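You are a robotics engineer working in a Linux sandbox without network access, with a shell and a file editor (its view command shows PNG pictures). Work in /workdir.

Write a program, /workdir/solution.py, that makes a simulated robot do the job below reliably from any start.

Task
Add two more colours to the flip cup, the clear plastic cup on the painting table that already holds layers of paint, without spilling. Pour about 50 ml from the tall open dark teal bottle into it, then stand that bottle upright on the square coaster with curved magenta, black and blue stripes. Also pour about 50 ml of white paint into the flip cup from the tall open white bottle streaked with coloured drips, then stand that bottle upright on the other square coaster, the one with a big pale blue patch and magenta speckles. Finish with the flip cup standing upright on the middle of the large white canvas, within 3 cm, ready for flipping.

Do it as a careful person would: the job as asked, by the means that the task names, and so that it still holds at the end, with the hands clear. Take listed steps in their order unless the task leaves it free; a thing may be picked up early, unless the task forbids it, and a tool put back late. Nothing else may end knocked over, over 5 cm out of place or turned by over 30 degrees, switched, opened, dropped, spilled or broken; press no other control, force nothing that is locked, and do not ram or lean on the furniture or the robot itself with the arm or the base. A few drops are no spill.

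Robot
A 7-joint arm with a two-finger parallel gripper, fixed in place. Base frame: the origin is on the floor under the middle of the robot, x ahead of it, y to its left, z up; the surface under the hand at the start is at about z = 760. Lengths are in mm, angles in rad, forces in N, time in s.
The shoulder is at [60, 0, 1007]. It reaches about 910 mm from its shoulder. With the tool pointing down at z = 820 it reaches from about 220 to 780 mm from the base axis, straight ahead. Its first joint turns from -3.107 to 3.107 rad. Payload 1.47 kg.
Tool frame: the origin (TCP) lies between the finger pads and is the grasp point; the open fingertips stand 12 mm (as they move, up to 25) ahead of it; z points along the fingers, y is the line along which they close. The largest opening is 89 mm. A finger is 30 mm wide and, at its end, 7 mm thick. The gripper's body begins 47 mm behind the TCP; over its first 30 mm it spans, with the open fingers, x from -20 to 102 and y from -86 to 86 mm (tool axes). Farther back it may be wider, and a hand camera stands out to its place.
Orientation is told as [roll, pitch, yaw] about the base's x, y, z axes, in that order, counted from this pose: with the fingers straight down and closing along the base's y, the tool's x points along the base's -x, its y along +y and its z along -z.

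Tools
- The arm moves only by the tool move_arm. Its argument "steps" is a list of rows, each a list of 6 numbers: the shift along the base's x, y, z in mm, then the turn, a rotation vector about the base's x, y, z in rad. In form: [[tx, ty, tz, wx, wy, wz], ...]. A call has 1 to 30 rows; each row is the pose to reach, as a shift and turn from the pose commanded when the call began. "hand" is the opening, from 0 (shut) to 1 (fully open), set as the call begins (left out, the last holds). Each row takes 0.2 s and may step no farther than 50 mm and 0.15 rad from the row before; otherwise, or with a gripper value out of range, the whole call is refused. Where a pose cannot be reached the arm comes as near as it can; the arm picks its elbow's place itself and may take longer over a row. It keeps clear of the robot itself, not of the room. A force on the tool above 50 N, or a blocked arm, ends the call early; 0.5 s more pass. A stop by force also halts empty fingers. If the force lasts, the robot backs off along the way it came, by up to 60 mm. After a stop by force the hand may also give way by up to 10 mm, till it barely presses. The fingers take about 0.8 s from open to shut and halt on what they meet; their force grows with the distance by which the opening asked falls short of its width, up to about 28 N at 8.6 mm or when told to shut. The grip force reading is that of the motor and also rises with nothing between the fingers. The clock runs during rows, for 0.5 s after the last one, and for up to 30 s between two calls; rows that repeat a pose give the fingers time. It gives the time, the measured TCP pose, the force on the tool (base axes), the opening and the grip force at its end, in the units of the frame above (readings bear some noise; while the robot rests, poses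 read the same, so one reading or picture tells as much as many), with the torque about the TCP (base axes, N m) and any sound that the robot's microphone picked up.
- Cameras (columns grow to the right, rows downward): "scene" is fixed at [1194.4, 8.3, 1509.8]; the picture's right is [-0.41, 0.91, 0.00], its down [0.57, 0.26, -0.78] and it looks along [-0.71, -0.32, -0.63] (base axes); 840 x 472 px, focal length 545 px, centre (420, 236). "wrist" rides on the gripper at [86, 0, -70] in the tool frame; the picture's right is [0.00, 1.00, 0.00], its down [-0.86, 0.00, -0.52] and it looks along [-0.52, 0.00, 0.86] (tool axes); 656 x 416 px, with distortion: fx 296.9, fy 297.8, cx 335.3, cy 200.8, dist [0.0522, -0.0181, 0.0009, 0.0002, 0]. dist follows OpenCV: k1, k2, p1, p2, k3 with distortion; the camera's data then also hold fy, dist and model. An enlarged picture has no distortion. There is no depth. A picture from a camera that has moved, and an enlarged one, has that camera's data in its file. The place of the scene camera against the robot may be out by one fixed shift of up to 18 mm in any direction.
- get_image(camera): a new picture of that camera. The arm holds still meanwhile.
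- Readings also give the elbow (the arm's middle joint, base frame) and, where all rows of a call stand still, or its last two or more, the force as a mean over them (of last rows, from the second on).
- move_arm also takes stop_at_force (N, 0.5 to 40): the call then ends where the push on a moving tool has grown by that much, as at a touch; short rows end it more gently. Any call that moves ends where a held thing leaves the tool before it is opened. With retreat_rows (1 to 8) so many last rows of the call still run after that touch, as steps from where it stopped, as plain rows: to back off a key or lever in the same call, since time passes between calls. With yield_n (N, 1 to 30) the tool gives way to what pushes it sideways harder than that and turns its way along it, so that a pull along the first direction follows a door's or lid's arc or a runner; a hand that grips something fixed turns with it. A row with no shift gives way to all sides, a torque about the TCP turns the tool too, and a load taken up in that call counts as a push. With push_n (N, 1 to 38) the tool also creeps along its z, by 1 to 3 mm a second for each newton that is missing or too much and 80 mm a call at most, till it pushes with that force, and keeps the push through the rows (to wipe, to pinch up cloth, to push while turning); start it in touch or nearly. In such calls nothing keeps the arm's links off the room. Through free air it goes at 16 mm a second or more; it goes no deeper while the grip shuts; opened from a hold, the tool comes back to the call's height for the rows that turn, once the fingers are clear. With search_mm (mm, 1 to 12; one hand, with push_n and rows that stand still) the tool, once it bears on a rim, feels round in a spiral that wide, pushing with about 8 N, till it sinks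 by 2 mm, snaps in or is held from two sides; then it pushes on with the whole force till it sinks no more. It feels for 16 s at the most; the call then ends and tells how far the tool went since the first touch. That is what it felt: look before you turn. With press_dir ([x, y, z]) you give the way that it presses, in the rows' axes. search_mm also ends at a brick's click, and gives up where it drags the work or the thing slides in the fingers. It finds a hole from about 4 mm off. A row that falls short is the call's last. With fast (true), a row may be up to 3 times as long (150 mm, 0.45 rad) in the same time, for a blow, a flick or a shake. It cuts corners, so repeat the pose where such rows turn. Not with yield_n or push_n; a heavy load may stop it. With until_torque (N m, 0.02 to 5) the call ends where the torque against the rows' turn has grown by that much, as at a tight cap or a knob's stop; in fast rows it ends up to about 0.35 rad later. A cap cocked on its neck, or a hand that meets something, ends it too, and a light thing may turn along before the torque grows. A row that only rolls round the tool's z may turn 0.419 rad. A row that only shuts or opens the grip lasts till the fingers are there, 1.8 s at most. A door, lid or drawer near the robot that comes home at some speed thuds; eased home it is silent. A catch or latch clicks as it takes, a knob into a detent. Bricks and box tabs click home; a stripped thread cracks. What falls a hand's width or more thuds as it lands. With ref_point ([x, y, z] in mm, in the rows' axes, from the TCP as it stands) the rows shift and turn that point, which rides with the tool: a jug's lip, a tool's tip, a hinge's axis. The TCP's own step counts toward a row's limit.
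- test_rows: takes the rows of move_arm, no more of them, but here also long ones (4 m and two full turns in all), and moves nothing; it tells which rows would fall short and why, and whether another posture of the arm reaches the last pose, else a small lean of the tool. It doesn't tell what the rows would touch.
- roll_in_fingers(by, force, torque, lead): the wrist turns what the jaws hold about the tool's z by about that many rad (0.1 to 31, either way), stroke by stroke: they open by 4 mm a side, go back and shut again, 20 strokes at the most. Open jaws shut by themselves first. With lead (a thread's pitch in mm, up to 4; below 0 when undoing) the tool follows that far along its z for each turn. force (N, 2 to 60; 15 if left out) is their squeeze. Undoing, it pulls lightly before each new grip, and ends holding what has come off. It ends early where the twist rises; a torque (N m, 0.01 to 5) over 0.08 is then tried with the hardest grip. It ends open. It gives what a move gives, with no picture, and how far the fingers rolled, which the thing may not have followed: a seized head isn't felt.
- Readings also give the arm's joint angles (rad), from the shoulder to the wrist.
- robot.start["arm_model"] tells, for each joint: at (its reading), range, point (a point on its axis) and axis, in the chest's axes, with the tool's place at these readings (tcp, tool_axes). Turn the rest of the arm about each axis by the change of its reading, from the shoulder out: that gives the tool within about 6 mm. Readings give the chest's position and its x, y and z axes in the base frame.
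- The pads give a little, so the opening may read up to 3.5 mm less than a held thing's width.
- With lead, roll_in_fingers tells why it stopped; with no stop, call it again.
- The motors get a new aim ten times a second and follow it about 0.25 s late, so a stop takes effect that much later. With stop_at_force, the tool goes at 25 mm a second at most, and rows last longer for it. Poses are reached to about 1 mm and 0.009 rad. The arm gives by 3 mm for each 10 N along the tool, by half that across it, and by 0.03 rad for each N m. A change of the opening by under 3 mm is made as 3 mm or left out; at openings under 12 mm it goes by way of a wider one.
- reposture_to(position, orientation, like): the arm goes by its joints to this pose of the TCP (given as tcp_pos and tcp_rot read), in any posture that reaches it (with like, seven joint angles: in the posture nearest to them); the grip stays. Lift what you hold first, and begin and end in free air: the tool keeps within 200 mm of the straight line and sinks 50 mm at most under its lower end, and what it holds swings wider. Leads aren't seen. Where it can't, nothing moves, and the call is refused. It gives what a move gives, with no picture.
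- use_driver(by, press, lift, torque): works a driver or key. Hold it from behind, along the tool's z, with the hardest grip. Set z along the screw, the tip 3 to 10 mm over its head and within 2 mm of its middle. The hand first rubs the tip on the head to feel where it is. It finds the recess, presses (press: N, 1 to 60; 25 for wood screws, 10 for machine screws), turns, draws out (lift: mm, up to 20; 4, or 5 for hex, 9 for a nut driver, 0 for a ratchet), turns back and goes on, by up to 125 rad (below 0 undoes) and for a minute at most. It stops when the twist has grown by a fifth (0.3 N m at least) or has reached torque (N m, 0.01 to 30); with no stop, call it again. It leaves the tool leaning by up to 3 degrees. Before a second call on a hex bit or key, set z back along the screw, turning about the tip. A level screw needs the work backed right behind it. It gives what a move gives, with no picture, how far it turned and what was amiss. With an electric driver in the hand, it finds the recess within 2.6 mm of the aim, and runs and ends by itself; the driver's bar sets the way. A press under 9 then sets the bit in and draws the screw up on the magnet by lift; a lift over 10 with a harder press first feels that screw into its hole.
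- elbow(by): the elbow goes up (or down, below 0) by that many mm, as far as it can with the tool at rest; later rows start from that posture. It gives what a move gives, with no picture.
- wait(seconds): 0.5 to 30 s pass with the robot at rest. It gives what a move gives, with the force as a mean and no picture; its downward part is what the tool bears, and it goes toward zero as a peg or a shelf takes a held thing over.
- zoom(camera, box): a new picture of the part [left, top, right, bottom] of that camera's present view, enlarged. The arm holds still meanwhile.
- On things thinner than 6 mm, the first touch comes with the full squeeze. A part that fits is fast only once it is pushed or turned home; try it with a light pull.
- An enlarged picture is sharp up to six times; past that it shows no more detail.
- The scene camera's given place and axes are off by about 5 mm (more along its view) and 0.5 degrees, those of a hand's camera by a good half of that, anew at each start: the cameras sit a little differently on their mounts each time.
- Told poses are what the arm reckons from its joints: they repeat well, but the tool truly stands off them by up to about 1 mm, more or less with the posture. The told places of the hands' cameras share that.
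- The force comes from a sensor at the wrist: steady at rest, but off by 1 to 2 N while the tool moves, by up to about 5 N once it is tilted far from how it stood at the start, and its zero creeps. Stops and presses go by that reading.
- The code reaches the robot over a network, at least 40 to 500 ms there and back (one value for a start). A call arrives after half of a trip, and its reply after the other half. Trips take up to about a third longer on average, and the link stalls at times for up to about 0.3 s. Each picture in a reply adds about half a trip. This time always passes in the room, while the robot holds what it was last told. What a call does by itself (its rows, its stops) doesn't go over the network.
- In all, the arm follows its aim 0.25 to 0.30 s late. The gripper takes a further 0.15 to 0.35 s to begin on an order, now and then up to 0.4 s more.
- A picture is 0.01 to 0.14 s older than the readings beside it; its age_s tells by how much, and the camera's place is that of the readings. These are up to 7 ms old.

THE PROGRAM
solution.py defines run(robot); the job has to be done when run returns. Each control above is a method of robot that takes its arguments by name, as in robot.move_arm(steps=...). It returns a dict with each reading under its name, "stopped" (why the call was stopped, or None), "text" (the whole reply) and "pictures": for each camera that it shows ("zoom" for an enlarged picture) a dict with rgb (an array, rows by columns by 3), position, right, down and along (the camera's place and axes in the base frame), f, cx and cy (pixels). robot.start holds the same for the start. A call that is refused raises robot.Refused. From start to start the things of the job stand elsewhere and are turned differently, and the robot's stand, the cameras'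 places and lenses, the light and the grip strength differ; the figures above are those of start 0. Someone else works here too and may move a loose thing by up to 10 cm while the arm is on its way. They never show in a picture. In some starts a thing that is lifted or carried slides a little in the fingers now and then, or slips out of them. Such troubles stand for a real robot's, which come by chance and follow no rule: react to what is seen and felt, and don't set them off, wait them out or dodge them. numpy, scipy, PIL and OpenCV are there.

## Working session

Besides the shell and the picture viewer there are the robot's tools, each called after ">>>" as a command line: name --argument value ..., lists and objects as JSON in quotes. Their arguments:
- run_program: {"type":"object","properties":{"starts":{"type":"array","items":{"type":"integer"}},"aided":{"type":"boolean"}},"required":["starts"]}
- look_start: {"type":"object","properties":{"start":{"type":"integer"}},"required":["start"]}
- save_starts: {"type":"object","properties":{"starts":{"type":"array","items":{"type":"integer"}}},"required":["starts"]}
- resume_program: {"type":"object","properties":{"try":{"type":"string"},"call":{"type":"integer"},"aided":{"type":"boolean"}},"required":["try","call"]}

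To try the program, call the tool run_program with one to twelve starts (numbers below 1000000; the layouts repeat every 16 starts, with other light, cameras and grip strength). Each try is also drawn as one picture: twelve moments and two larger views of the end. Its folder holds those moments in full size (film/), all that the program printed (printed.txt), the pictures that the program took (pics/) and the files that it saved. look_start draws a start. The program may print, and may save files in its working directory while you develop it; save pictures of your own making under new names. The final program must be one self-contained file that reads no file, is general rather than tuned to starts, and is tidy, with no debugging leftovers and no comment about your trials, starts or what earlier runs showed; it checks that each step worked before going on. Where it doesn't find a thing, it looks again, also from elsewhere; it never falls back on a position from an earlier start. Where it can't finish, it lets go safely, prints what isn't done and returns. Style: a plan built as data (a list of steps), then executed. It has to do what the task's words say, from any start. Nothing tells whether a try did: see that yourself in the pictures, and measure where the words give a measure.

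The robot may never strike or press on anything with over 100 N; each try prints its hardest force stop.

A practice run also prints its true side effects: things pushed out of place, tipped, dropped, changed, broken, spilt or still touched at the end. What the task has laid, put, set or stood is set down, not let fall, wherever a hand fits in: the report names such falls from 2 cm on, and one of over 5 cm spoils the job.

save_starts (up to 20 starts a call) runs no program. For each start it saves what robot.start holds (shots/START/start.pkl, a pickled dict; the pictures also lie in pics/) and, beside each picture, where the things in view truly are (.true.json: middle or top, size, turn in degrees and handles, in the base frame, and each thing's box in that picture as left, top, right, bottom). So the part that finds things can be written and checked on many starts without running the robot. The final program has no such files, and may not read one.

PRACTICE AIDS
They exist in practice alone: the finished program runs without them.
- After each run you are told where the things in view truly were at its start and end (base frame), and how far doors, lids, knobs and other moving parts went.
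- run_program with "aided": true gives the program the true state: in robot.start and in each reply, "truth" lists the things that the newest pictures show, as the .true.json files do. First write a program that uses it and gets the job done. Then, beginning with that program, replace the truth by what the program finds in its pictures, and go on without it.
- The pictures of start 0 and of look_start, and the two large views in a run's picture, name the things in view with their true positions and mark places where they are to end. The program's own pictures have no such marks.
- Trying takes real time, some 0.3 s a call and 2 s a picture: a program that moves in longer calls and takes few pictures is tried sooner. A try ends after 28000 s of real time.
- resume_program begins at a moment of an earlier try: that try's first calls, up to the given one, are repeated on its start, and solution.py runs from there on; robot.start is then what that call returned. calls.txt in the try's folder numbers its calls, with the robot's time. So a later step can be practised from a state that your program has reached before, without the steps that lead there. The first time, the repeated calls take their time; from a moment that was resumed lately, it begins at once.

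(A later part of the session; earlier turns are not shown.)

```bash
cd /workdir; cat src/p4_job.py
```

```text
# ---------------------------------------------------------------- the job

STATIONS = ([(390, 1330, 1.12, np.radians(-60 + 24 * k), 0.55 * (-1) ** k) for k in range(6)]
            + [(650, 1310, 0.85, np.radians(55 - 22 * k), -0.45 * (-1) ** k) for k in range(6)])
OFF_CENTRE = {STRIPED: 18.0, SPECKLED: 18.0, CANVAS: 20.0, CLEARING: np.inf}
MOVED, MOST_SETBACKS = 15.0, 8


@dataclass
class Load:
    """What the hand holds, the pose that it was taken from, and the tilt at which its paint would reach the lip."""
    hold: Hold
    grip: Grip
    origin: np.ndarray
    width: float
    brim_tilt: float = 0.0


class Job:
    """The actions of the plan, and what is known about the table."""

    def __init__(self, robot):
        self.driver = Driver(robot)
        self.eyes = Eyes(robot, self.driver.tool())
        self.arm = Arm(robot.start)
        self.planner = Planner(self.arm)
        self.layout, self.stands, self.clearings = None, {}, None
        self.load, self.poured = None, {TEAL: 0.0, WHITE: 0.0}

    # moving

    def move(self, poses, grip, **pace):
        self.driver.go(*grip.tool(np.reshape(poses, (-1, 6))), **pace)

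    def pose(self):
        return self.load.grip.pose(*self.driver.aim)

    def carry(self, route):
        self.move(legs(route, (10,) * (len(route) - 1)), self.load.grip)

    def plan(self, step, later):
        """A way to do a step that leaves a way to do the next ones with the same vessel."""
        steps = [step, *itertools.takewhile(lambda other: other.action in ("pour", "stand"), later)]
        places = {CUP: self.layout.places[CUP], **{name: stand.pose[:3] for name, stand in self.stands.items()}}
        grip = self.load.grip if self.load else Grip.usual(step.thing)
        return self.planner.plan([(each.action, places.get(each.goal)) for each in steps],
                                 self.driver.q, grip.pose(*self.driver.aim), grip, self.layout)

    def rise(self):
        """Takes the empty hand straight up, then high over the table."""
        if self.driver.aim[0][2] < SAFE_HEIGHT - 5:
            self.driver.shift((SAFE_HEIGHT - self.driver.aim[0][2]) * UP)
        if self.driver.aim[0][2] < HUB_HEIGHT - 40:
            self.driver.shift(self.planner.rise(self.driver.q, *self.driver.aim) - self.driver.aim[0])

    def travel(self, q):
        """Takes the empty hand over the table to a posture; tells whether the arm found a way."""
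        for _ in range(3):
            way = self.planner.transit(self.driver.q, q)
            if all(map(self.driver.reposture, *self.arm.forward(way)[:2], way)):
                return True
        return False

    # looking

    def look_from(self, radius, height, pitch, outward, yaw):
        """Two raw views side by side from high over the table."""
        outward = min(outward, bearing(self.arm.post - self.arm.shoulder[:2]) - 0.3)
        place = np.append(self.arm.shoulder[:2], height) + radius * heading(outward)
        if not self.travel(self.planner.lookout(self.driver.q, place, outward + yaw, pitch)):
            raise Trouble("the arm found no way to where it would look from")
        first, (position, axes) = self.eyes.raw(), self.driver.aim
        sides = np.array([50, -50])[:, None] * axes[:, 1]
        postures, reached = self.arm.follow(np.tile(self.driver.q, (2, 1)), position + sides, np.array([axes, axes]))
        self.driver.shift(sides[np.where(reached, self.planner.aloft_cost(postures), np.inf).argmin()])
        return [first, self.eyes.raw()]

    def sight(self, view, open_to=None):
        """A view less what the held vessel hides."""
        open_to = np.ones(view.image.shape[:2], np.float32) if open_to is None else open_to
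        if self.load:
            position, axes = self.driver.aim
            frame = axes @ self.load.grip.axes.T
            open_to = without_vessel(open_to, view.within(position - frame @ self.load.grip.offset, frame), self.load.grip.name)
        return Sight(view, open_to)

    def wrist_sight(self):
        """A new view from the hand, which also tells how what it holds has slid in the fingers."""
        view = self.eyes.wrist()
        if self.load:
            if self.driver.width < self.load.width - 8:
                raise Trouble(f"the {self.load.grip.name} has left the fingers")
            self.load.grip = self.load.hold.measure(self.eyes.in_hand(view))
        return self.sight(view, self.eyes.past_fingers)

    def past_vessels(self, sight):
        """A sight less what the standing vessels hide."""
        open_to = sight.open_to
        for name in self.standing():
            open_to = without_vessel(open_to, sight.view.within(self.layout.places[name], np.eye(3)), name)
        return Sight(sight.view, open_to)

    def standing(self):
        return [name for name in VESSELS if not self.load or name != self.load.grip.name]

    def find(self, name, sights):
        score, foot = find_again(name, sights, self.layout, 0.08)
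        if score < SEEN - 0.1 * (apart_by(foot, self.layout.places[name]) < 5):
            raise Trouble(f"the {name} is not seen standing where it should")
        self.layout.places[name] = foot
        return foot

    def glance(self, names):
        """Looks from afar whether someone has moved any of these vessels."""
        for name in names:
            last = self.layout.places[name]
            sight = self.sight(self.eyes.scene(last + 0.8 * VESSELS[name].height * UP))
            score, foot = find_again(name, [sight], self.layout, 0.2)
            if score > SEEN + 0.1 and apart_by(foot, last) > MOVED:
                self.layout.places[name] = foot

    def follow(self, goal, sights):
        """The middle of a stand, as these sights and the scene camera show it."""
        stand = self.stands[goal]
        stand.follow([self.past_vessels(sight) for sight in (*sights, self.sight(self.eyes.scene(stand.pose[:3])))])
        return stand.pose[:3]

    def verify(self, step, sights):
        off = apart_by(self.find(step.thing, sights), self.follow(step.goal, sights))
        if off > OFF_CENTRE[step.goal]:
            raise Trouble(f"the {step.thing} stands {off:.0f} mm off the middle of the {step.goal}")

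    def learn(self, survey):
        """Takes in what a survey shows; tells what it lacks."""
        places = {}
        for name in VESSELS:
            score, foot = find_again(name, survey.sights, self.layout, 0.08) if self.layout else (0.0, None)
            foot = foot if score > SEEN else survey.vessel(name, places.values())
            if foot is not None:
                places[name] = foot
        if not self.layout:
            found = {**survey.coasters(), CANVAS: survey.canvas()}
            self.stands.update({name: stand for name, stand in found.items() if stand})
        missing = [name for name in (*VESSELS, STRIPED, SPECKLED, CANVAS) if name not in {**places, **self.stands}]
        if not missing:
            flat = {name: self.stands[name].pose[:3] for name in (STRIPED, SPECKLED)}
            self.layout = Layout(survey.clutter({**flat, **places}, self.stands[CANVAS], self.arm), places)
            self.planner.aloft.known = self.layout
            self.clearings = survey.clearings()
        return missing

    # gripping

    def approach(self, route, grip):
        """Brings the open hand around a vessel, looking as it goes; backs out if the vessel turns out to be elsewhere."""
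        hub, above, before, pose = route
        stops = [above, *legs([above, before], (int((above[2] - before[2]) / 70) + 1,)), grip.backed_off(pose, 50)]
        shift, gone = np.zeros(6), [hub]
        for stop in stops:
            self.move(stop + shift, grip)
            gone.append(stop + shift)
            shift[:3] = self.find(grip.name, [self.wrist_sight()]) - pose[:3]
            if np.linalg.norm(shift) > MOVED:
                self.move(gone[::-1], grip)
                return False
        self.move([stops[-1] + shift, pose + shift], grip, step=10)
        return True

    def close(self, name):
        """Shuts the fingers on a bottle, or little by little on the thin cup."""
        for width in (79, 76, 73, 70, 67) if name == CUP else (0,):
            self.driver.hand(width, 5 if width else 8)
            if self.driver.reading["grasp_force"] > 9 and max(66, width + 1) < self.driver.width < 84:
                return
        self.release()
        raise Trouble(f"the fingers did not close on the {name}")

    def take(self, grip):
        """Grips the vessel between the fingers and lifts it a little; leaves it standing if it slides at that."""
        empty = self.driver.weigh(1)
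        self.close(grip.name)
        hold = Hold(grip, self.eyes.in_hand(self.eyes.wrist()))
        self.load = Load(hold, grip, grip.pose(*self.driver.aim), self.driver.width)
        self.move(raised(self.load.origin, 20), grip, step=8)
        self.load.brim_tilt = VESSELS[grip.name].brim_tilt(self.driver.weigh(1) - empty)
        self.wrist_sight()
        if hold.slide > 10:
            self.move(self.load.origin, self.load.grip, step=4)
            self.release()
        return self.load is not None

    def lower(self):
        """Lowers the held vessel till it meets something, and meets it again at the same height."""
        (position, axes), touched = self.driver.aim, np.inf
        for _ in range(5):
            if not self.driver.glide((position - 60 * UP)[None], axes[None], step=3, stop_at_force=2):
                break
            if touched - self.driver.aim[0][2] < 1.5:
                return
            touched = self.driver.aim[0][2]
        raise Trouble(f"nothing was felt under the {self.load.grip.name}")

    def release(self):
        """Opens the hand and draws it back."""
        if self.load:
            self.layout.places[self.load.grip.name] = self.standing_place()
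        self.load = None
        self.driver.hand(Driver.OPEN)
        self.driver.shift(-80 * self.driver.aim[1][:, 2])

    def standing_place(self):
        """Where the held vessel's foot is, at the height of the surface nearest to it."""
        foot = self.pose()[:3]
        tops = np.array([TABLE] + [stand.pose[2] for stand in self.stands.values() if apart_by(stand.pose, foot) < 150])
        return np.append(foot[:2], tops[np.abs(tops - foot[2]).argmin()])

    def let_go(self):
        """Puts what is held back where it came from, and takes the hand clear."""
        if self.load and self.driver.width > self.load.width - 8:
            pose, origin = self.pose(), self.load.origin
            try:
                route = self.planner.plan([("stand", origin[:3])], self.driver.q, pose, self.load.grip, self.layout)["to stand"]
            except Trouble:
                origin[3] = pose[3] + (origin[3] - pose[3] + np.pi) % (2 * np.pi) - np.pi
                route = [pose, raised(pose, max(0, SAFE_HEIGHT - 35 - pose[2])), raised(origin, 275), raised(origin, HOVER)]
            with contextlib.suppress(Trouble):
                self.carry(route)
            with contextlib.suppress(Trouble):
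                self.lower()
        if self.load:
            self.release()
        self.rise()

    # the actions

    def survey(self, _step, _later):
        self.rise()
        views, missing = [], ["table"]
        for fan in (1.0, -1.4):
            for radius, height, pitch, offset, yaw in STATIONS:
                outward = bearing(self.eyes.whole_scene.hit(UP, TABLE) - self.arm.shoulder) + fan * offset
                with contextlib.suppress(Trouble):
                    views += self.look_from(radius, height, pitch, outward, yaw)
            if len(views) >= len(STATIONS):
                missing = self.learn(Survey(self.eyes.calibrate(views), self.eyes.past_fingers))
            if not missing:
                return
        raise Trouble("not found: " + ", ".join(missing))

    def make_room(self, _step, later):
        """Further steps that shift the cup, if there would be too little room to pour into it where it stands."""
        bottles = {pour.thing: self.stands[stand.goal].pose[:3] for pour, stand in zip(later, later[1:]) if pour.action == "pour"}
        cup = self.layout.places[CUP]
        here = self.planner.cramping(cup, bottles, self.layout)
        if here < 7 or any(step.goal == CLEARING for step in later):
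            return []
        taken = [self.layout.places[TEAL], self.layout.places[WHITE], self.stands[STRIPED].pose, self.stands[SPECKLED].pose]
        spots = self.clearings[np.min([apart_by(self.clearings, place) for place in taken], 0) > 125]
        spots = peaks(spots, -apart_by(spots, cup), 45, 24)
        costs = [self.planner.cramping(spot, bottles, self.layout) + apart_by(spot, cup) / 250 for spot in spots]
        if min(costs, default=np.inf) >= here - 1:
            return []
        self.stands[CLEARING] = Stand(np.append(spots[np.argmin(costs)], 0))
        return [Step("pick", CUP), Step("stand", CUP, CLEARING)]

    def pick(self, step, later):
        grip = Grip.usual(step.thing)
        for _ in range(6):
            self.rise()
            self.glance(self.standing())
            way = self.plan(step, later)
            if (self.travel(way["q"]) and self.planner.confirms(self.driver.q, way["pick"], grip, self.layout)
                    and self.approach(way["pick"], grip) and self.take(grip)):
                return
        raise Trouble(f"the hand did not get hold of the {step.thing}")

    def pour(self, step, later):
        for _ in range(5):
            self.wrist_sight()
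            self.glance(self.standing())
            way = self.plan(step, later)
            self.carry(way["to cup"])
            if Pouring(self, way["pour"]).run(step.amount):
                return
        raise Trouble(f"the {CUP} did not stay under the {step.thing}")

    def stand(self, step, _later):
        for _ in range(5):
            sight = self.wrist_sight()
            self.glance(self.standing())
            spot = self.follow(step.goal, [sight]).copy()
            way = self.plan(step, [])
            route = way["to stand"]
            for part in (route[:-1], route[-2:]):
                self.carry(part)
                if apart_by(self.follow(step.goal, [self.wrist_sight()]), spot) > 6:
                    break
            else:
                break
        else:
            raise Trouble(f"the {step.goal} did not stay in place")
        self.move(route[-1], self.load.grip)
        self.lower()
        self.release()
        sights = [self.wrist_sight()]
        self.driver.shift(way["leave"][2, :3] - way["leave"][1, :3])
        self.verify(step, sights + [self.wrist_sight()])

    def inspect(self, step, _later):
        self.rise()
        place = self.layout.places[step.thing]
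        radius = np.clip(apart_by(place, self.arm.shoulder) - 150, 390, 650)
        views = self.look_from(radius, 1310, 0.85, bearing(place - self.arm.shoulder), 0.0)
        self.verify(step, [self.sight(view.corrected(self.eyes.errors["wrist"]), self.eyes.past_fingers) for view in views])


class Pouring:
    """Tips the held bottle over the cup in short doses, and reads off the cup what each of them gave.

    The flow in ml/s grows with the square of the tilt past the brim tilt, at which the paint reaches the lip.
    """

    FLOW, ML_PER_RAD, BACK = 1400.0, 2000.0, 0.16
    SLOWEST, LONGEST, LARGEST = 2.5, 4.6, 24.0
    SHORTFALL, MOST_SLIDE = 4.0, 28.0

    def __init__(self, job, style):
        self.job, self.driver, self.load, self.style = job, job.driver, job.load, style
        self.name, self.cup = job.load.grip.name, job.layout.places[CUP]
        self.held_at_first = np.nan

    def tilt(self):
        return np.arccos(np.clip(self.driver.aim[1][2] @ self.load.grip.axes[2], -1, 1))

    def tools(self, tilts):
        return self.load.grip.tool(pouring_poses(VESSELS[self.name], self.cup, self.style, np.asarray(tilts)))

    def tip(self, tilt):
        self.driver.go(*self.tools(np.linspace(self.tilt(), tilt, 20)))

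    def past_brim(self, rate):
        return np.sqrt(max(0, rate) / self.FLOW)

    def cup_moved(self):
        return apart_by(self.job.layout.places[CUP], self.cup) > MOVED

    def level_at(self, view, foot):
        return paint_level([self.job.sight(self.job.eyes.close_up("wrist", view, foot + 85 * UP))], foot)

    def look(self):
        """Finds the cup again from the hand and tells how much it holds; NaN if that does not show."""
        job, last, found = self.job, self.job.layout.places[CUP], []
        for tilt in (LOOK_TILT, LOOK_TILT + 0.15, LOOK_TILT - 0.15):
            self.tip(tilt)
            self.driver.weigh(3)
            sight = job.wrist_sight()
            found.append(self.level_at(sight.view, last))
            if found[-1][0] < PAINT_SEEN:
                elsewhere = self.level_at(sight.view, find_paint(sight, last)[2])
                found += [elsewhere] if elsewhere[0] >= PAINT_SEEN else []
            if found[-1][0] >= PAINT_SEEN:
                break
        score, level, foot = max(found, key=lambda each: each[0])
        if score < PAINT_SEEN / 2:
            job.find(CUP, [sight, job.sight(job.eyes.scene(last + 100 * UP))])
            return np.nan
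        job.layout.places[CUP] = foot
        return cup_volume(level)

    def tally(self, expected):
        """Counts what the cup has gained, or what it should have if its level does not show; tells how much that is."""
        held, before = self.look(), self.job.poured[self.name]
        if np.isnan(self.held_at_first):
            self.held_at_first = held - before - expected
        gained = expected if np.isnan(held) else held - self.held_at_first - before
        self.job.poured[self.name] += gained
        return gained

    def line_up(self, tilt):
        """Tips the bottle over the cup; tells whether the cup is still there."""
        if self.load.hold.slide > self.MOST_SLIDE:
            raise Trouble(f"the {self.name} has slid far in the fingers")
        if not self.cup_moved():
            self.cup = self.job.layout.places[CUP]
            self.tip(tilt)
            self.job.wrist_sight()
            self.job.glance([CUP])
        return not self.cup_moved()

    def dose(self, tilt, seconds):
        """Swings the bottle on to a tilt for so long and back; a wide swing, since thick paint clings till it is stirred."""
        shares = [0.7, 0.4, 0.15] + [0] * round(seconds / 0.2) + [0.7, 1]
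        stopped = self.driver.send(*self.tools(tilt - self.BACK * np.array(shares)))
        if stopped:
            raise Trouble(f"the {self.name} was held up while pouring: {stopped}")
        self.driver.weigh(2)

    def run(self, amount):
        """Pours what is still to be poured and brings the bottle upright; tells whether the cup stayed for it."""
        try:
            self.tally(0.0)
            for doses in itertools.count():
                poured = max(0, self.job.poured[self.name])
                wanted = amount - poured
                if wanted < self.SHORTFALL:
                    return True
                aim = min(wanted, 0.6 * wanted + self.SHORTFALL, self.SLOWEST * self.LONGEST + poured, self.LARGEST)
                seconds = min(self.LONGEST, aim / self.SLOWEST)
                tilt = self.load.brim_tilt + self.past_brim(aim / seconds) + aim / 2 / self.ML_PER_RAD
                if tilt > LAST_TILT or doses > 9:
                    raise Trouble(f"only {poured:.0f} ml came out of the {self.name}")
                if not self.line_up(tilt - self.BACK):
                    return False
                self.dose(tilt, seconds)
                gained = self.tally(aim)
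                lag = self.past_brim(aim / seconds) - self.past_brim(gained / seconds)
                self.load.brim_tilt += gained / self.ML_PER_RAD + lag * seconds / self.LONGEST
        finally:
            self.tip(0.0)


def run(robot):
    job, todo, setbacks = Job(robot), list(PLAN), 0
    while todo and setbacks < MOST_SETBACKS:
        step = todo[0]
        try:
            todo[:1] = getattr(job, step.action.replace(" ", "_"))(step, todo[1:]) or []
            print(f"done: {step}")
        except (Trouble, robot.Refused) as trouble:
            print(f"failed: {step}: {trouble}")
            setbacks += 1
            todo[:0] = step.remedy()
            try:
                job.let_go()
            except (Trouble, robot.Refused) as more_trouble:
                print(f"could not let go and get clear: {more_trouble}")
                break
    if todo:
        print("not done:", "; ".join(str(step) for step in todo))
```

```bash
cd /workdir; cat src/p2_vision.py
```

```text
# ---------------------------------------------------------------- outlines in pictures

SEEN, PAINT_SEEN = 0.3, 0.35
CIRCLE = heading(np.linspace(0, 2 * np.pi, 60, endpoint=False))
SQUARE = np.concatenate([np.array([(0.5, t, 0) for t in np.linspace(-0.47, 0.47, 15)]) @ turn(k * np.pi / 2 * UP).T
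                         for k in range(4)])


class Sight:
    """A view, the part of it that nothing known hides, and its edges, blurred and sharp."""

    def __init__(self, view, open_to=None):
        self.view = view
        self.open_to = np.ones(view.image.shape[:2], np.float32) if open_to is None else open_to
        self.edges = [self.edge_field(sigma) for sigma in (2.0, 1.0)]

    def edge_field(self, sigma):
        """For each pixel the direction of the edge through it as a doubled angle, long where the edge is clear."""
        image = blur(np.log(self.view.image + 20), sigma)
        gx, gy = (cv2.Sobel(image, cv2.CV_32F, *order, scale=sigma / 8) for order in ((1, 0), (0, 1)))
        xx, yy, xy = ((a * b).mean(2) for a, b in ((gx, gx), (gy, gy), (gx, gy)))
        strength = np.sqrt(xx + yy) + 1e-6
        scale = self.open_to / (strength * (strength + 0.02))
        return np.dstack([(yy - xx) * scale, -2 * xy * scale])

    def shows(self, points):
        return self.view.sample(self.open_to, points) > 0.99

    def along_edges(self, outlines, sharp):
        """For each point of closed lines, how well the line runs along an edge there."""
        pixels = self.view.project(outlines)
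        tangent = (np.roll(pixels, -1, -2) - np.roll(pixels, 1, -2)) @ (1, 1j)
        doubled = (tangent / (np.abs(tangent) + 1e-9)) ** 2
        found = self.view.sample(self.edges[sharp], outlines)
        return found[..., 0] * doubled.real + found[..., 1] * doubled.imag

    def paint_edge(self, centres, radii):
        """For each point of level circles, how much darker it is just inside than anywhere just outside."""
        pixel = max(0.5, np.linalg.norm(centres[0] - self.view.position) / self.view.focal[0])
        red = np.log(self.view.image[..., 0] + 15)
        inside, *outside = (self.view.sample(red, centres[:, None] + (radii + k * pixel)[:, None, None] * CIRCLE)
                            for k in (-1, 1, 2.4, 3.8))
        return np.clip(np.min(outside, 0) - inside, 0, 0.8)


def pooled(sights, outlines, measure):
    """The mean of a measure over those points of each outline that are in view; lower where few are."""
    total, seen = np.zeros((2, len(outlines)))
    for sight in sights:
        near = sight.shows(outlines[:, ::10]).any(1)
        if near.any():
            shown = sight.shows(outlines[near])
            total[near] += (measure(sight, near) * shown).mean(1)
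            seen[near] += shown.mean(1)
    return total / np.maximum(seen, 0.35 + 0.1 * len(sights))


def outline_score(sights, outlines, sharp):
    return pooled(sights, outlines, lambda sight, near: sight.along_edges(outlines[near], sharp))


def lattice(*axes):
    """All combinations of steps, each axis given as (reach, step)."""
    steps = [np.arange(-reach, reach + step / 2, step) for reach, step in axes]
    return np.stack(np.meshgrid(*steps, indexing="ij"), -1).reshape(-1, len(axes))


def around(point, reach, step):
    return point + lattice((reach, step), (reach, step), (0, 1))


def peaks(places, scores, apart, count):
    """The best places that lie apart from each other."""
    scores, found = scores.copy(), []
    while len(found) < count and np.isfinite(scores).any():
        found.append(places[scores.argmax()])
        scores[apart_by(places, found[-1]) < apart] = -np.inf
    return found


# ---------------------------------------------------------------- the vessels

def rim_of(name):
    height, radius = VESSELS[name].rim
    return radius * CIRCLE + height * UP


def paint_level(sights, foot):
    """How clearly the edge of the paint shows in a cup that stands about there, how high it is, and the cup's foot."""
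    centre = foot + 75 * UP
    for reach, step, span, rung in ((3, 1, 32, 1.6), (1, 0.25, 2.4, 0.4), (0.2, 0.1, 0.6, 0.1)):
        centres = centre + lattice((reach, step), (reach, step), (span, rung))
        radii = VESSELS[CUP].radius(centres[:, 2] - foot[2])
        scores = pooled(sights, centres[:, None] + radii[:, None, None] * CIRCLE,
                        lambda sight, near: sight.paint_edge(centres[near], radii[near]))
        centre = centres[scores.argmax()]
    return scores.max(), centre[2] - foot[2], np.append(centre[:2], foot[2])


def find_paint(sight, foot):
    """The paint level of a cup within reach of a place, found without its rim, which glare may hide."""
    centres = foot + 73 * UP + lattice((110, 2.5), (110, 2.5), (15, 6))
    scores = outline_score([sight], centres[:, None] + VESSELS[CUP].radius(centres[:, 2, None, None] - foot[2]) * CIRCLE, False)
    feet = [foot] + [np.append(centre[:2], foot[2]) for centre in peaks(centres, scores, 4, 8)]
    return max((paint_level([sight], foot) for foot in feet), key=lambda found: found[0])


def like_flip_cup(sights, foot):
    """From 0 to 1, how far a cup there lets the light table show through its wall and holds paint."""
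    wall = foot + (VESSELS[CUP].radius(108) * CIRCLE + 108 * UP)[None]
    light = [sight.view.sample(sight.view.image, wall)[sight.shows(wall), 1] / np.percentile(sight.view.image[::8, ::8], 80)
             for sight in sights]
    clear = np.clip((np.percentile(np.concatenate(light + [[0]]), 60) - 0.35) / 0.2, 0, 1)
    return clear * min(1, 0.3 + 3 * paint_level(sights, foot)[0])


def marks_score(name, sights, feet):
    """How well the ribs, the streaks and the shoulder of a bottle show at each place."""
    height, radius, side, sense = np.array(VESSELS[name].marks).T[..., None]
    total, seen = np.zeros((2, len(feet)))
    for sight in sights:
        half = heading(bearing(sight.view.position - feet[0]) + np.linspace(-1.3, 1.3, 24))
        arcs = feet[:, None] + ((radius * side)[..., None] * half + height[..., None] * UP).reshape(-1, 3)
        shown = sight.shows(arcs)
        total += (sight.along_edges(arcs, True) * shown * np.repeat(sense, len(half))).mean(1)
        seen += shown.mean(1)
    return total / np.maximum(seen, 0.5)


def vessel_score(name, sights, feet):
    score = np.maximum(0, outline_score(sights, feet[:, None] + rim_of(name), True))
    return np.sqrt(score * np.maximum(0, marks_score(name, sights, feet))) if VESSELS[name].marks else score


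def find_vessel(name, sights, feet):
    """Where among the given places a vessel most likely stands, as (score, foot)."""
    found = [(0.0, None)]
    for foot in peaks(feet, outline_score(sights, feet[:, None] + rim_of(name), False), 9, 8):
        for reach, step in ((4, 1), (0.75, 0.25)):
            near = around(foot, reach, step)
            scores = vessel_score(name, sights, near)
            foot = near[scores.argmax()]
        found.append((scores.max() * (like_flip_cup(sights, foot) if name == CUP else 1), foot))
    return max(found, key=lambda pair: pair[0])


def find_again(name, sights, layout, margin):
    """Where a vessel is now, as (score, foot); a new place has to fit better than its last one by a margin."""
    last = layout.places[name]
    feet = around(last, 125, 2.5)
    feet = feet[(layout.gap(feet + 100 * UP, name) > 15) & (apart_by(feet, last) > 8)]
    here, there = find_vessel(name, sights, around(last, 3, 1.5)), find_vessel(name, sights, feet)
    return there if there[0] > here[0] + margin else here


def without_vessel(open_to, view, name):
    """The open part of a view, told in a vessel's frame, less what the vessel hides."""
    vessel, hidden = VESSELS[name], np.zeros(open_to.shape, np.uint8)
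    rings = np.array([(radius + 3) * CIRCLE + height * UP for height, radius in vessel.outline])
    pixels = view.project(rings).astype(np.int32)
    for pair in zip(pixels, pixels[1:]):
        cv2.fillConvexPoly(hidden, cv2.convexHull(np.concatenate(pair)), 1)
    return open_to * (hidden == 0)


class Hold:
    """How the top of a vessel looks as it is gripped, for telling later how it has slid and swung in the fingers.

    Its views are told in the tool's frame.
    """

    def __init__(self, grip, view):
        vessel = VESSELS[grip.name]
        height, radius = vessel.rim
        bands = [(radius + out) * CIRCLE + height * UP for out in np.arange(-2, 1.6, 0.7)]
        if grip.name != CUP:
            near_side = heading(np.pi + np.linspace(-1.2, 1.2, 24))
            bands += [vessel.radius(h) * near_side + h * UP for h in np.arange(height - 45, height, 2.5)]
        points = (np.concatenate(bands) - grip.offset) @ grip.axes
        sight = Sight(view.shrunk(4))
        pattern = sight.view.sample(sight.edges[True], points[None])[0]
        clearest = np.argsort(-np.linalg.norm(pattern, axis=1))[:360:2]
        self.grip, self.points, self.pattern = grip, points[clearest], pattern[clearest]
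        self.lever, self.shift = height - grip.offset[2], np.zeros(3)

    @property
    def slide(self):
        return -self.shift[0]

    def motions(self, shifts):
        """The moves and turns in the tool's frame for shifts given as (up, ahead, swing between the pads)."""
        swings = turn(shifts[:, 2:] * (0, 1, 0))
        return (swings @ (shifts[:, :2] @ self.grip.axes[[2, 0]])[..., None])[..., 0], swings

    def measure(self, view):
        """The grip as it now is; a change counts only if it fits clearly better than none."""
        sight, best = Sight(view.shrunk(4)), self.shift - (15, 0, 0)
        for edges, steps in zip(sight.edges, (((18, 1.5), (30, 1.5), (0.4, 0.08)), ((2, 0.5), (2, 0.5), (0.08, 0.01)))):
            changes = lattice(*steps)
            changes[:, 1] += self.lever * changes[:, 2]
            tries = best + changes
            found = sight.view.sample(edges, place_points(*self.motions(tries), self.points))
            scores = (found * self.pattern).sum((1, 2)) / (self.pattern ** 2).sum()
            best = tries[(scores - np.abs(tries - self.shift) @ (0.008, 0.012, 0.4)).argmax()]
        (move,), (swing,) = self.motions(best[None])
        self.shift, axes = best, self.grip.axes @ swing.T
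        return Grip(self.grip.name, self.grip.offset - axes @ move, axes)


# ---------------------------------------------------------------- the coasters and the canvas

def on_squares(poses, points):
    """Points of a level thing at each of its poses, given as (x, y, z, turn)."""
    return place_points(poses[:, :3], turn(poses[:, 3:] * UP), points)


def shades(image):
    """Brightness and two colour differences, on a scale that the strength of the light only shifts."""
    red, green, blue = np.moveaxis(np.log(image + 15), -1, 0)
    return np.stack([0.3 * green, red - green, blue - green], -1)


class Stand:
    """A flat place that a vessel is to stand on, at a pose (x, y, z, turn)."""

    SURE = 0.6

    def __init__(self, pose):
        self.pose = pose

    def fit(self, _sights):
        """A function that scores poses against the sights; a spot on the table has nothing to be known by."""
        return lambda poses: np.zeros(len(poses))

    def search(self, fit, shift, spin):
        """The best score and pose within a shift and a turn, each given as (reach, step)."""
        pose = self.pose
        for shift, spin in ((shift, spin), ((4, 1), (0.08, 0.02))):
            poses = pose + lattice(shift, shift, (0, 1), spin)
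            scores = np.concatenate([fit(part) for part in np.array_split(poses, len(poses) // 1000 + 1)])
            pose = poses[scores.argmax()]
        return scores.max(), pose

    def follow(self, sights):
        """Takes a new pose if the sights show the thing clearly somewhere else."""
        fit = self.fit(sights)
        (here, _), (there, pose) = self.search(fit, (2, 2), (0, 1)), self.search(fit, (120, 5), (0.6, 0.12))
        if there > max(self.SURE, here + 0.1):
            self.pose = pose


class Canvas(Stand):
    """It is known again by its edges."""

    def __init__(self, corners):
        super().__init__(np.append(corners.mean(0), 0))
        self.corners = corners - self.pose[:3]

    def fit(self, sights):
        edge = legs([*self.corners, self.corners[0]], (20,) * 4)
        coarse = [Sight(sight.view.shrunk(2)) for sight in sights]
        return lambda poses: outline_score(coarse, on_squares(poses, edge), False)


class Coaster(Stand):
    """It is known again by its painted pattern."""

    SURE, SPOTS = 0.85, lattice((45, 7.5), (45, 7.5), (0, 1))

    def __init__(self, pose, image, sheet):
        super().__init__(pose)
        self.pattern = sheet.read(shades(blur(image, 2.5 / sheet.cell)), on_squares(pose[None], self.SPOTS))[0]

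    def fit(self, sights):
        sheet = Sheet.around(self.pose, 220, 2.0)
        points = sheet.points(COASTER_TOP)
        layers = [(shades(blur(sight.view.sample(sight.view.image, points), 1.2)), grow(sight.shows(points), -2))
                  for sight in sights]
        return lambda poses: np.max([self.likeness(*layer, sheet, poses) for layer in layers], 0)

    def likeness(self, image, shown, sheet, poses):
        """How well the pattern fits at each pose, less where little of it shows."""
        points = on_squares(poses, self.SPOTS)
        weights = sheet.read(shown, points)[..., None]
        count = weights.sum(1, keepdims=True) + 1e-3
        x, y = ((v - (v * weights).sum(1, keepdims=True) / count) * weights
                for v in (sheet.read(image, points), self.pattern))
        alike = (x * y).sum((1, 2)) / np.sqrt((x * x).sum((1, 2)) * (y * y).sum((1, 2)) + 1e-3)
        return alike * np.minimum(1, 2 * count.ravel() / len(self.SPOTS)) ** 0.5


def tints(image, bare):
    """How much redder and how much bluer than the bare table a picture from above is."""
    return np.moveaxis(shades(blur(image * (image[bare].mean() / np.median(image[bare], 0)), 0.8)), -1, 0)[1:]


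def find_coasters(sights, image, sheet, bare):
    """The flat squares painted in magenta and pale blue; the speckled one is blue in the middle, the other not."""
    red, blue = tints(image, bare)
    magenta = np.clip(np.minimum(red, blue) / 0.12, 0, 1) * bare
    pale_blue = np.clip((np.minimum(0, blue) - red) / 0.10, 0, 1) * bare
    both = np.sqrt(blur(magenta, 25 / sheet.cell) * blur(pale_blue, 25 / sheet.cell))
    painted, bluer = blur(np.maximum(magenta, pale_blue), 6 / sheet.cell), blur(pale_blue - magenta, 14 / sheet.cell)
    found = []
    for place in peaks(sheet.points(COASTER_TOP)[::3, ::3].reshape(-1, 3), both[::3, ::3].ravel(), 80, 6):
        pose = np.append(place, 0)
        for sharp, shift, spin in ((False, (28, 4), (0.8, 0.1)), (True, (3, 0.75), (0.075, 0.025))):
            near = pose + lattice(shift, shift, (0, 1), spin)
            inside = sheet.read(painted, on_squares(near, 0.8 * COASTER_SIDE * SQUARE)).mean(-1)
            scores = outline_score(sights, on_squares(near, COASTER_SIDE * SQUARE), sharp) * inside
            pose = near[scores.argmax()]
        found.append((scores.max() * np.sqrt(sheet.read(both, pose)), pose))
    coasters = {}
    for score, pose in sorted(found, key=lambda pair: -pair[0]):
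        name = SPECKLED if sheet.read(bluer, pose) > 0 else STRIPED
        if score > 0.06 and name not in coasters and all(apart_by(pose, c.pose) > 90 for c in coasters.values()):
            coasters[name] = Coaster(pose, image, sheet)
    return coasters


def white_face(image, cell, raised_there):
    """The brightest large plain patch of a picture from above, with its duller parts where they are known raised."""
    whiteness = image.min(2)
    plain = ndimage.minimum_filter(ndimage.median_filter(whiteness, 3), int(100 / cell))
    middle = ndimage.minimum_filter(plain, int(120 / cell)).argmax()
    white = whiteness > np.where(raised_there, 0.62, 0.86) * ndimage.maximum_filter(plain, int(240 / cell)).flat[middle]
    labels, _ = ndimage.label(grow(grow(ndimage.binary_fill_holes(white), -int(30 / cell)), int(30 / cell)))
    return labels == labels.flat[middle]


def find_canvas(sights, clouds, surfaces, sheet):
    """The corners of the top of the large, raised, white rectangle, or None."""
    patch = white_face(mosaic(sights, clouds, sheet, TABLE + 100), sheet.cell, False)
    points = np.concatenate([cloud.image[::4, ::4].reshape(-1, 3) for cloud in clouds])
    points = points[(points[:, 2] > TABLE + 10) & (points[:, 2] < TABLE + 150)]
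    points = points[sheet.read(patch, points)]
    if len(points) < 200:
        return None
    top = np.median(points[:, 2])
    fine = Sheet.around(sheet.points(top)[patch].mean(0), 440, 4.0)
    level = grow(grow(np.abs(surfaces + TABLE - top) < 14, 4), -4)
    face = white_face(mosaic(sights, clouds, fine, top), fine.cell, sheet.read(level, fine.points(top)))
    hull = cv2.convexHull(np.argwhere(face).astype(np.float32))
    box = cv2.minAreaRect(hull)
    if cv2.contourArea(hull) < 0.92 * np.prod(box[1]) or not 200 < min(box[1]) * fine.cell < 700:
        return None
    return fine.at(cv2.boxPoints(box), top)


class Survey:
    """What pairs of views from above show of the table."""

    def __init__(self, views, open_to):
        self.sights = [Sight(view, open_to) for view in views[::2]]
        self.clouds = [stereo(a, b, open_to) for a, b in zip(views[::2], views[1::2])]
        self.middle = np.mean([view.position for view in views], 0)
        self.sheet = Sheet.around(self.middle, 850, Clutter.CELL)
        self.surfaces, self.unseen = relief(self.clouds, self.sheet)
        self.fine = Sheet.around(self.middle, 700, 2.0)
        self.image = mosaic(self.sights, self.clouds, self.fine, COASTER_TOP)
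        flat = grow(grow(self.surfaces >= 0, 5), -5) & (np.maximum(self.surfaces, self.unseen) < 30)
        self.bare = self.sheet.read(flat, self.fine.points(TABLE)) & (self.image.min(2) > 0)

    def vessel(self, name, others):
        """Where a vessel stands on the table, away from the other ones, or None."""
        if name == CUP:
            likely = (self.surfaces >= 40) & (self.surfaces <= 130)
            likely = grow(likely & ~grow(grow(likely, -6), 7), 1)
        else:
            likely = grow((self.surfaces >= 170) & (self.surfaces <= 260), 1)
            likely = grow(grow(likely, -3), 1)
        for place in others:
            likely &= apart_by(self.sheet.points(TABLE), place) > 60
        if not likely.any():
            return None
        feet = around(self.sheet.points(TABLE)[likely][:, None], 3.3, 3.3).reshape(-1, 3)
        score, foot = find_vessel(name, self.sights, feet)
        return foot if score > SEEN else None

    def clearings(self):
        """Spots with nothing but the light table around them, not even a wooden stick."""
        red, blue = tints(self.image, self.bare)
        wood = grow(grow((red > 0.08) & (blue < -0.08), -2), 3)
        light = blur(self.image.mean(2), 12) > 0.55 * np.median(self.image[self.bare])
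        low = self.sheet.read(self.surfaces < 20, self.fine.points(TABLE))
        spots = grow(self.bare & low, -28) & ~grow(wood, 20) & light
        return self.fine.points(TABLE)[::10, ::10][spots[::10, ::10]]

    def coasters(self):
        return find_coasters(self.sights, self.image, self.fine, self.bare) if self.bare.any() else {}

    def canvas(self):
        corners = find_canvas(self.sights, self.clouds, self.surfaces, self.sheet)
        return None if corners is None else Canvas(corners)

    def clutter(self, places, canvas, arm):
        """All that stands or may stand on the table, but for the job's vessels and the robot."""
        heights, points = np.maximum(self.surfaces, self.unseen), self.sheet.points(TABLE)
        corners = on_squares(canvas.pose[None], canvas.corners)[0]
        cells = np.round((corners[:, 1::-1] - self.sheet.corner[::-1]) / self.sheet.cell).astype(np.int32)
        face = cv2.fillConvexPoly(np.zeros(self.sheet.shape, np.uint8), cells, 1) > 0
        heights = np.where(face, np.maximum(canvas.pose[2] - TABLE, self.unseen * ~grow(face, -2)), heights)
        for name, place in places.items():
            distance, floor = apart_by(points, place), max(0, place[2] - COASTER_TOP)
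            reach = {TEAL: 54, WHITE: 54, CUP: 62}.get(name, 50)
            tall = (distance < 68) & (heights > 180) & (name in (TEAL, WHITE))
            heights = np.where((distance < reach) | tall, floor, heights)
        heights[apart_by(points, arm.shoulder) < 165] = 0
        return Clutter(self.sheet.corner, heights)
```

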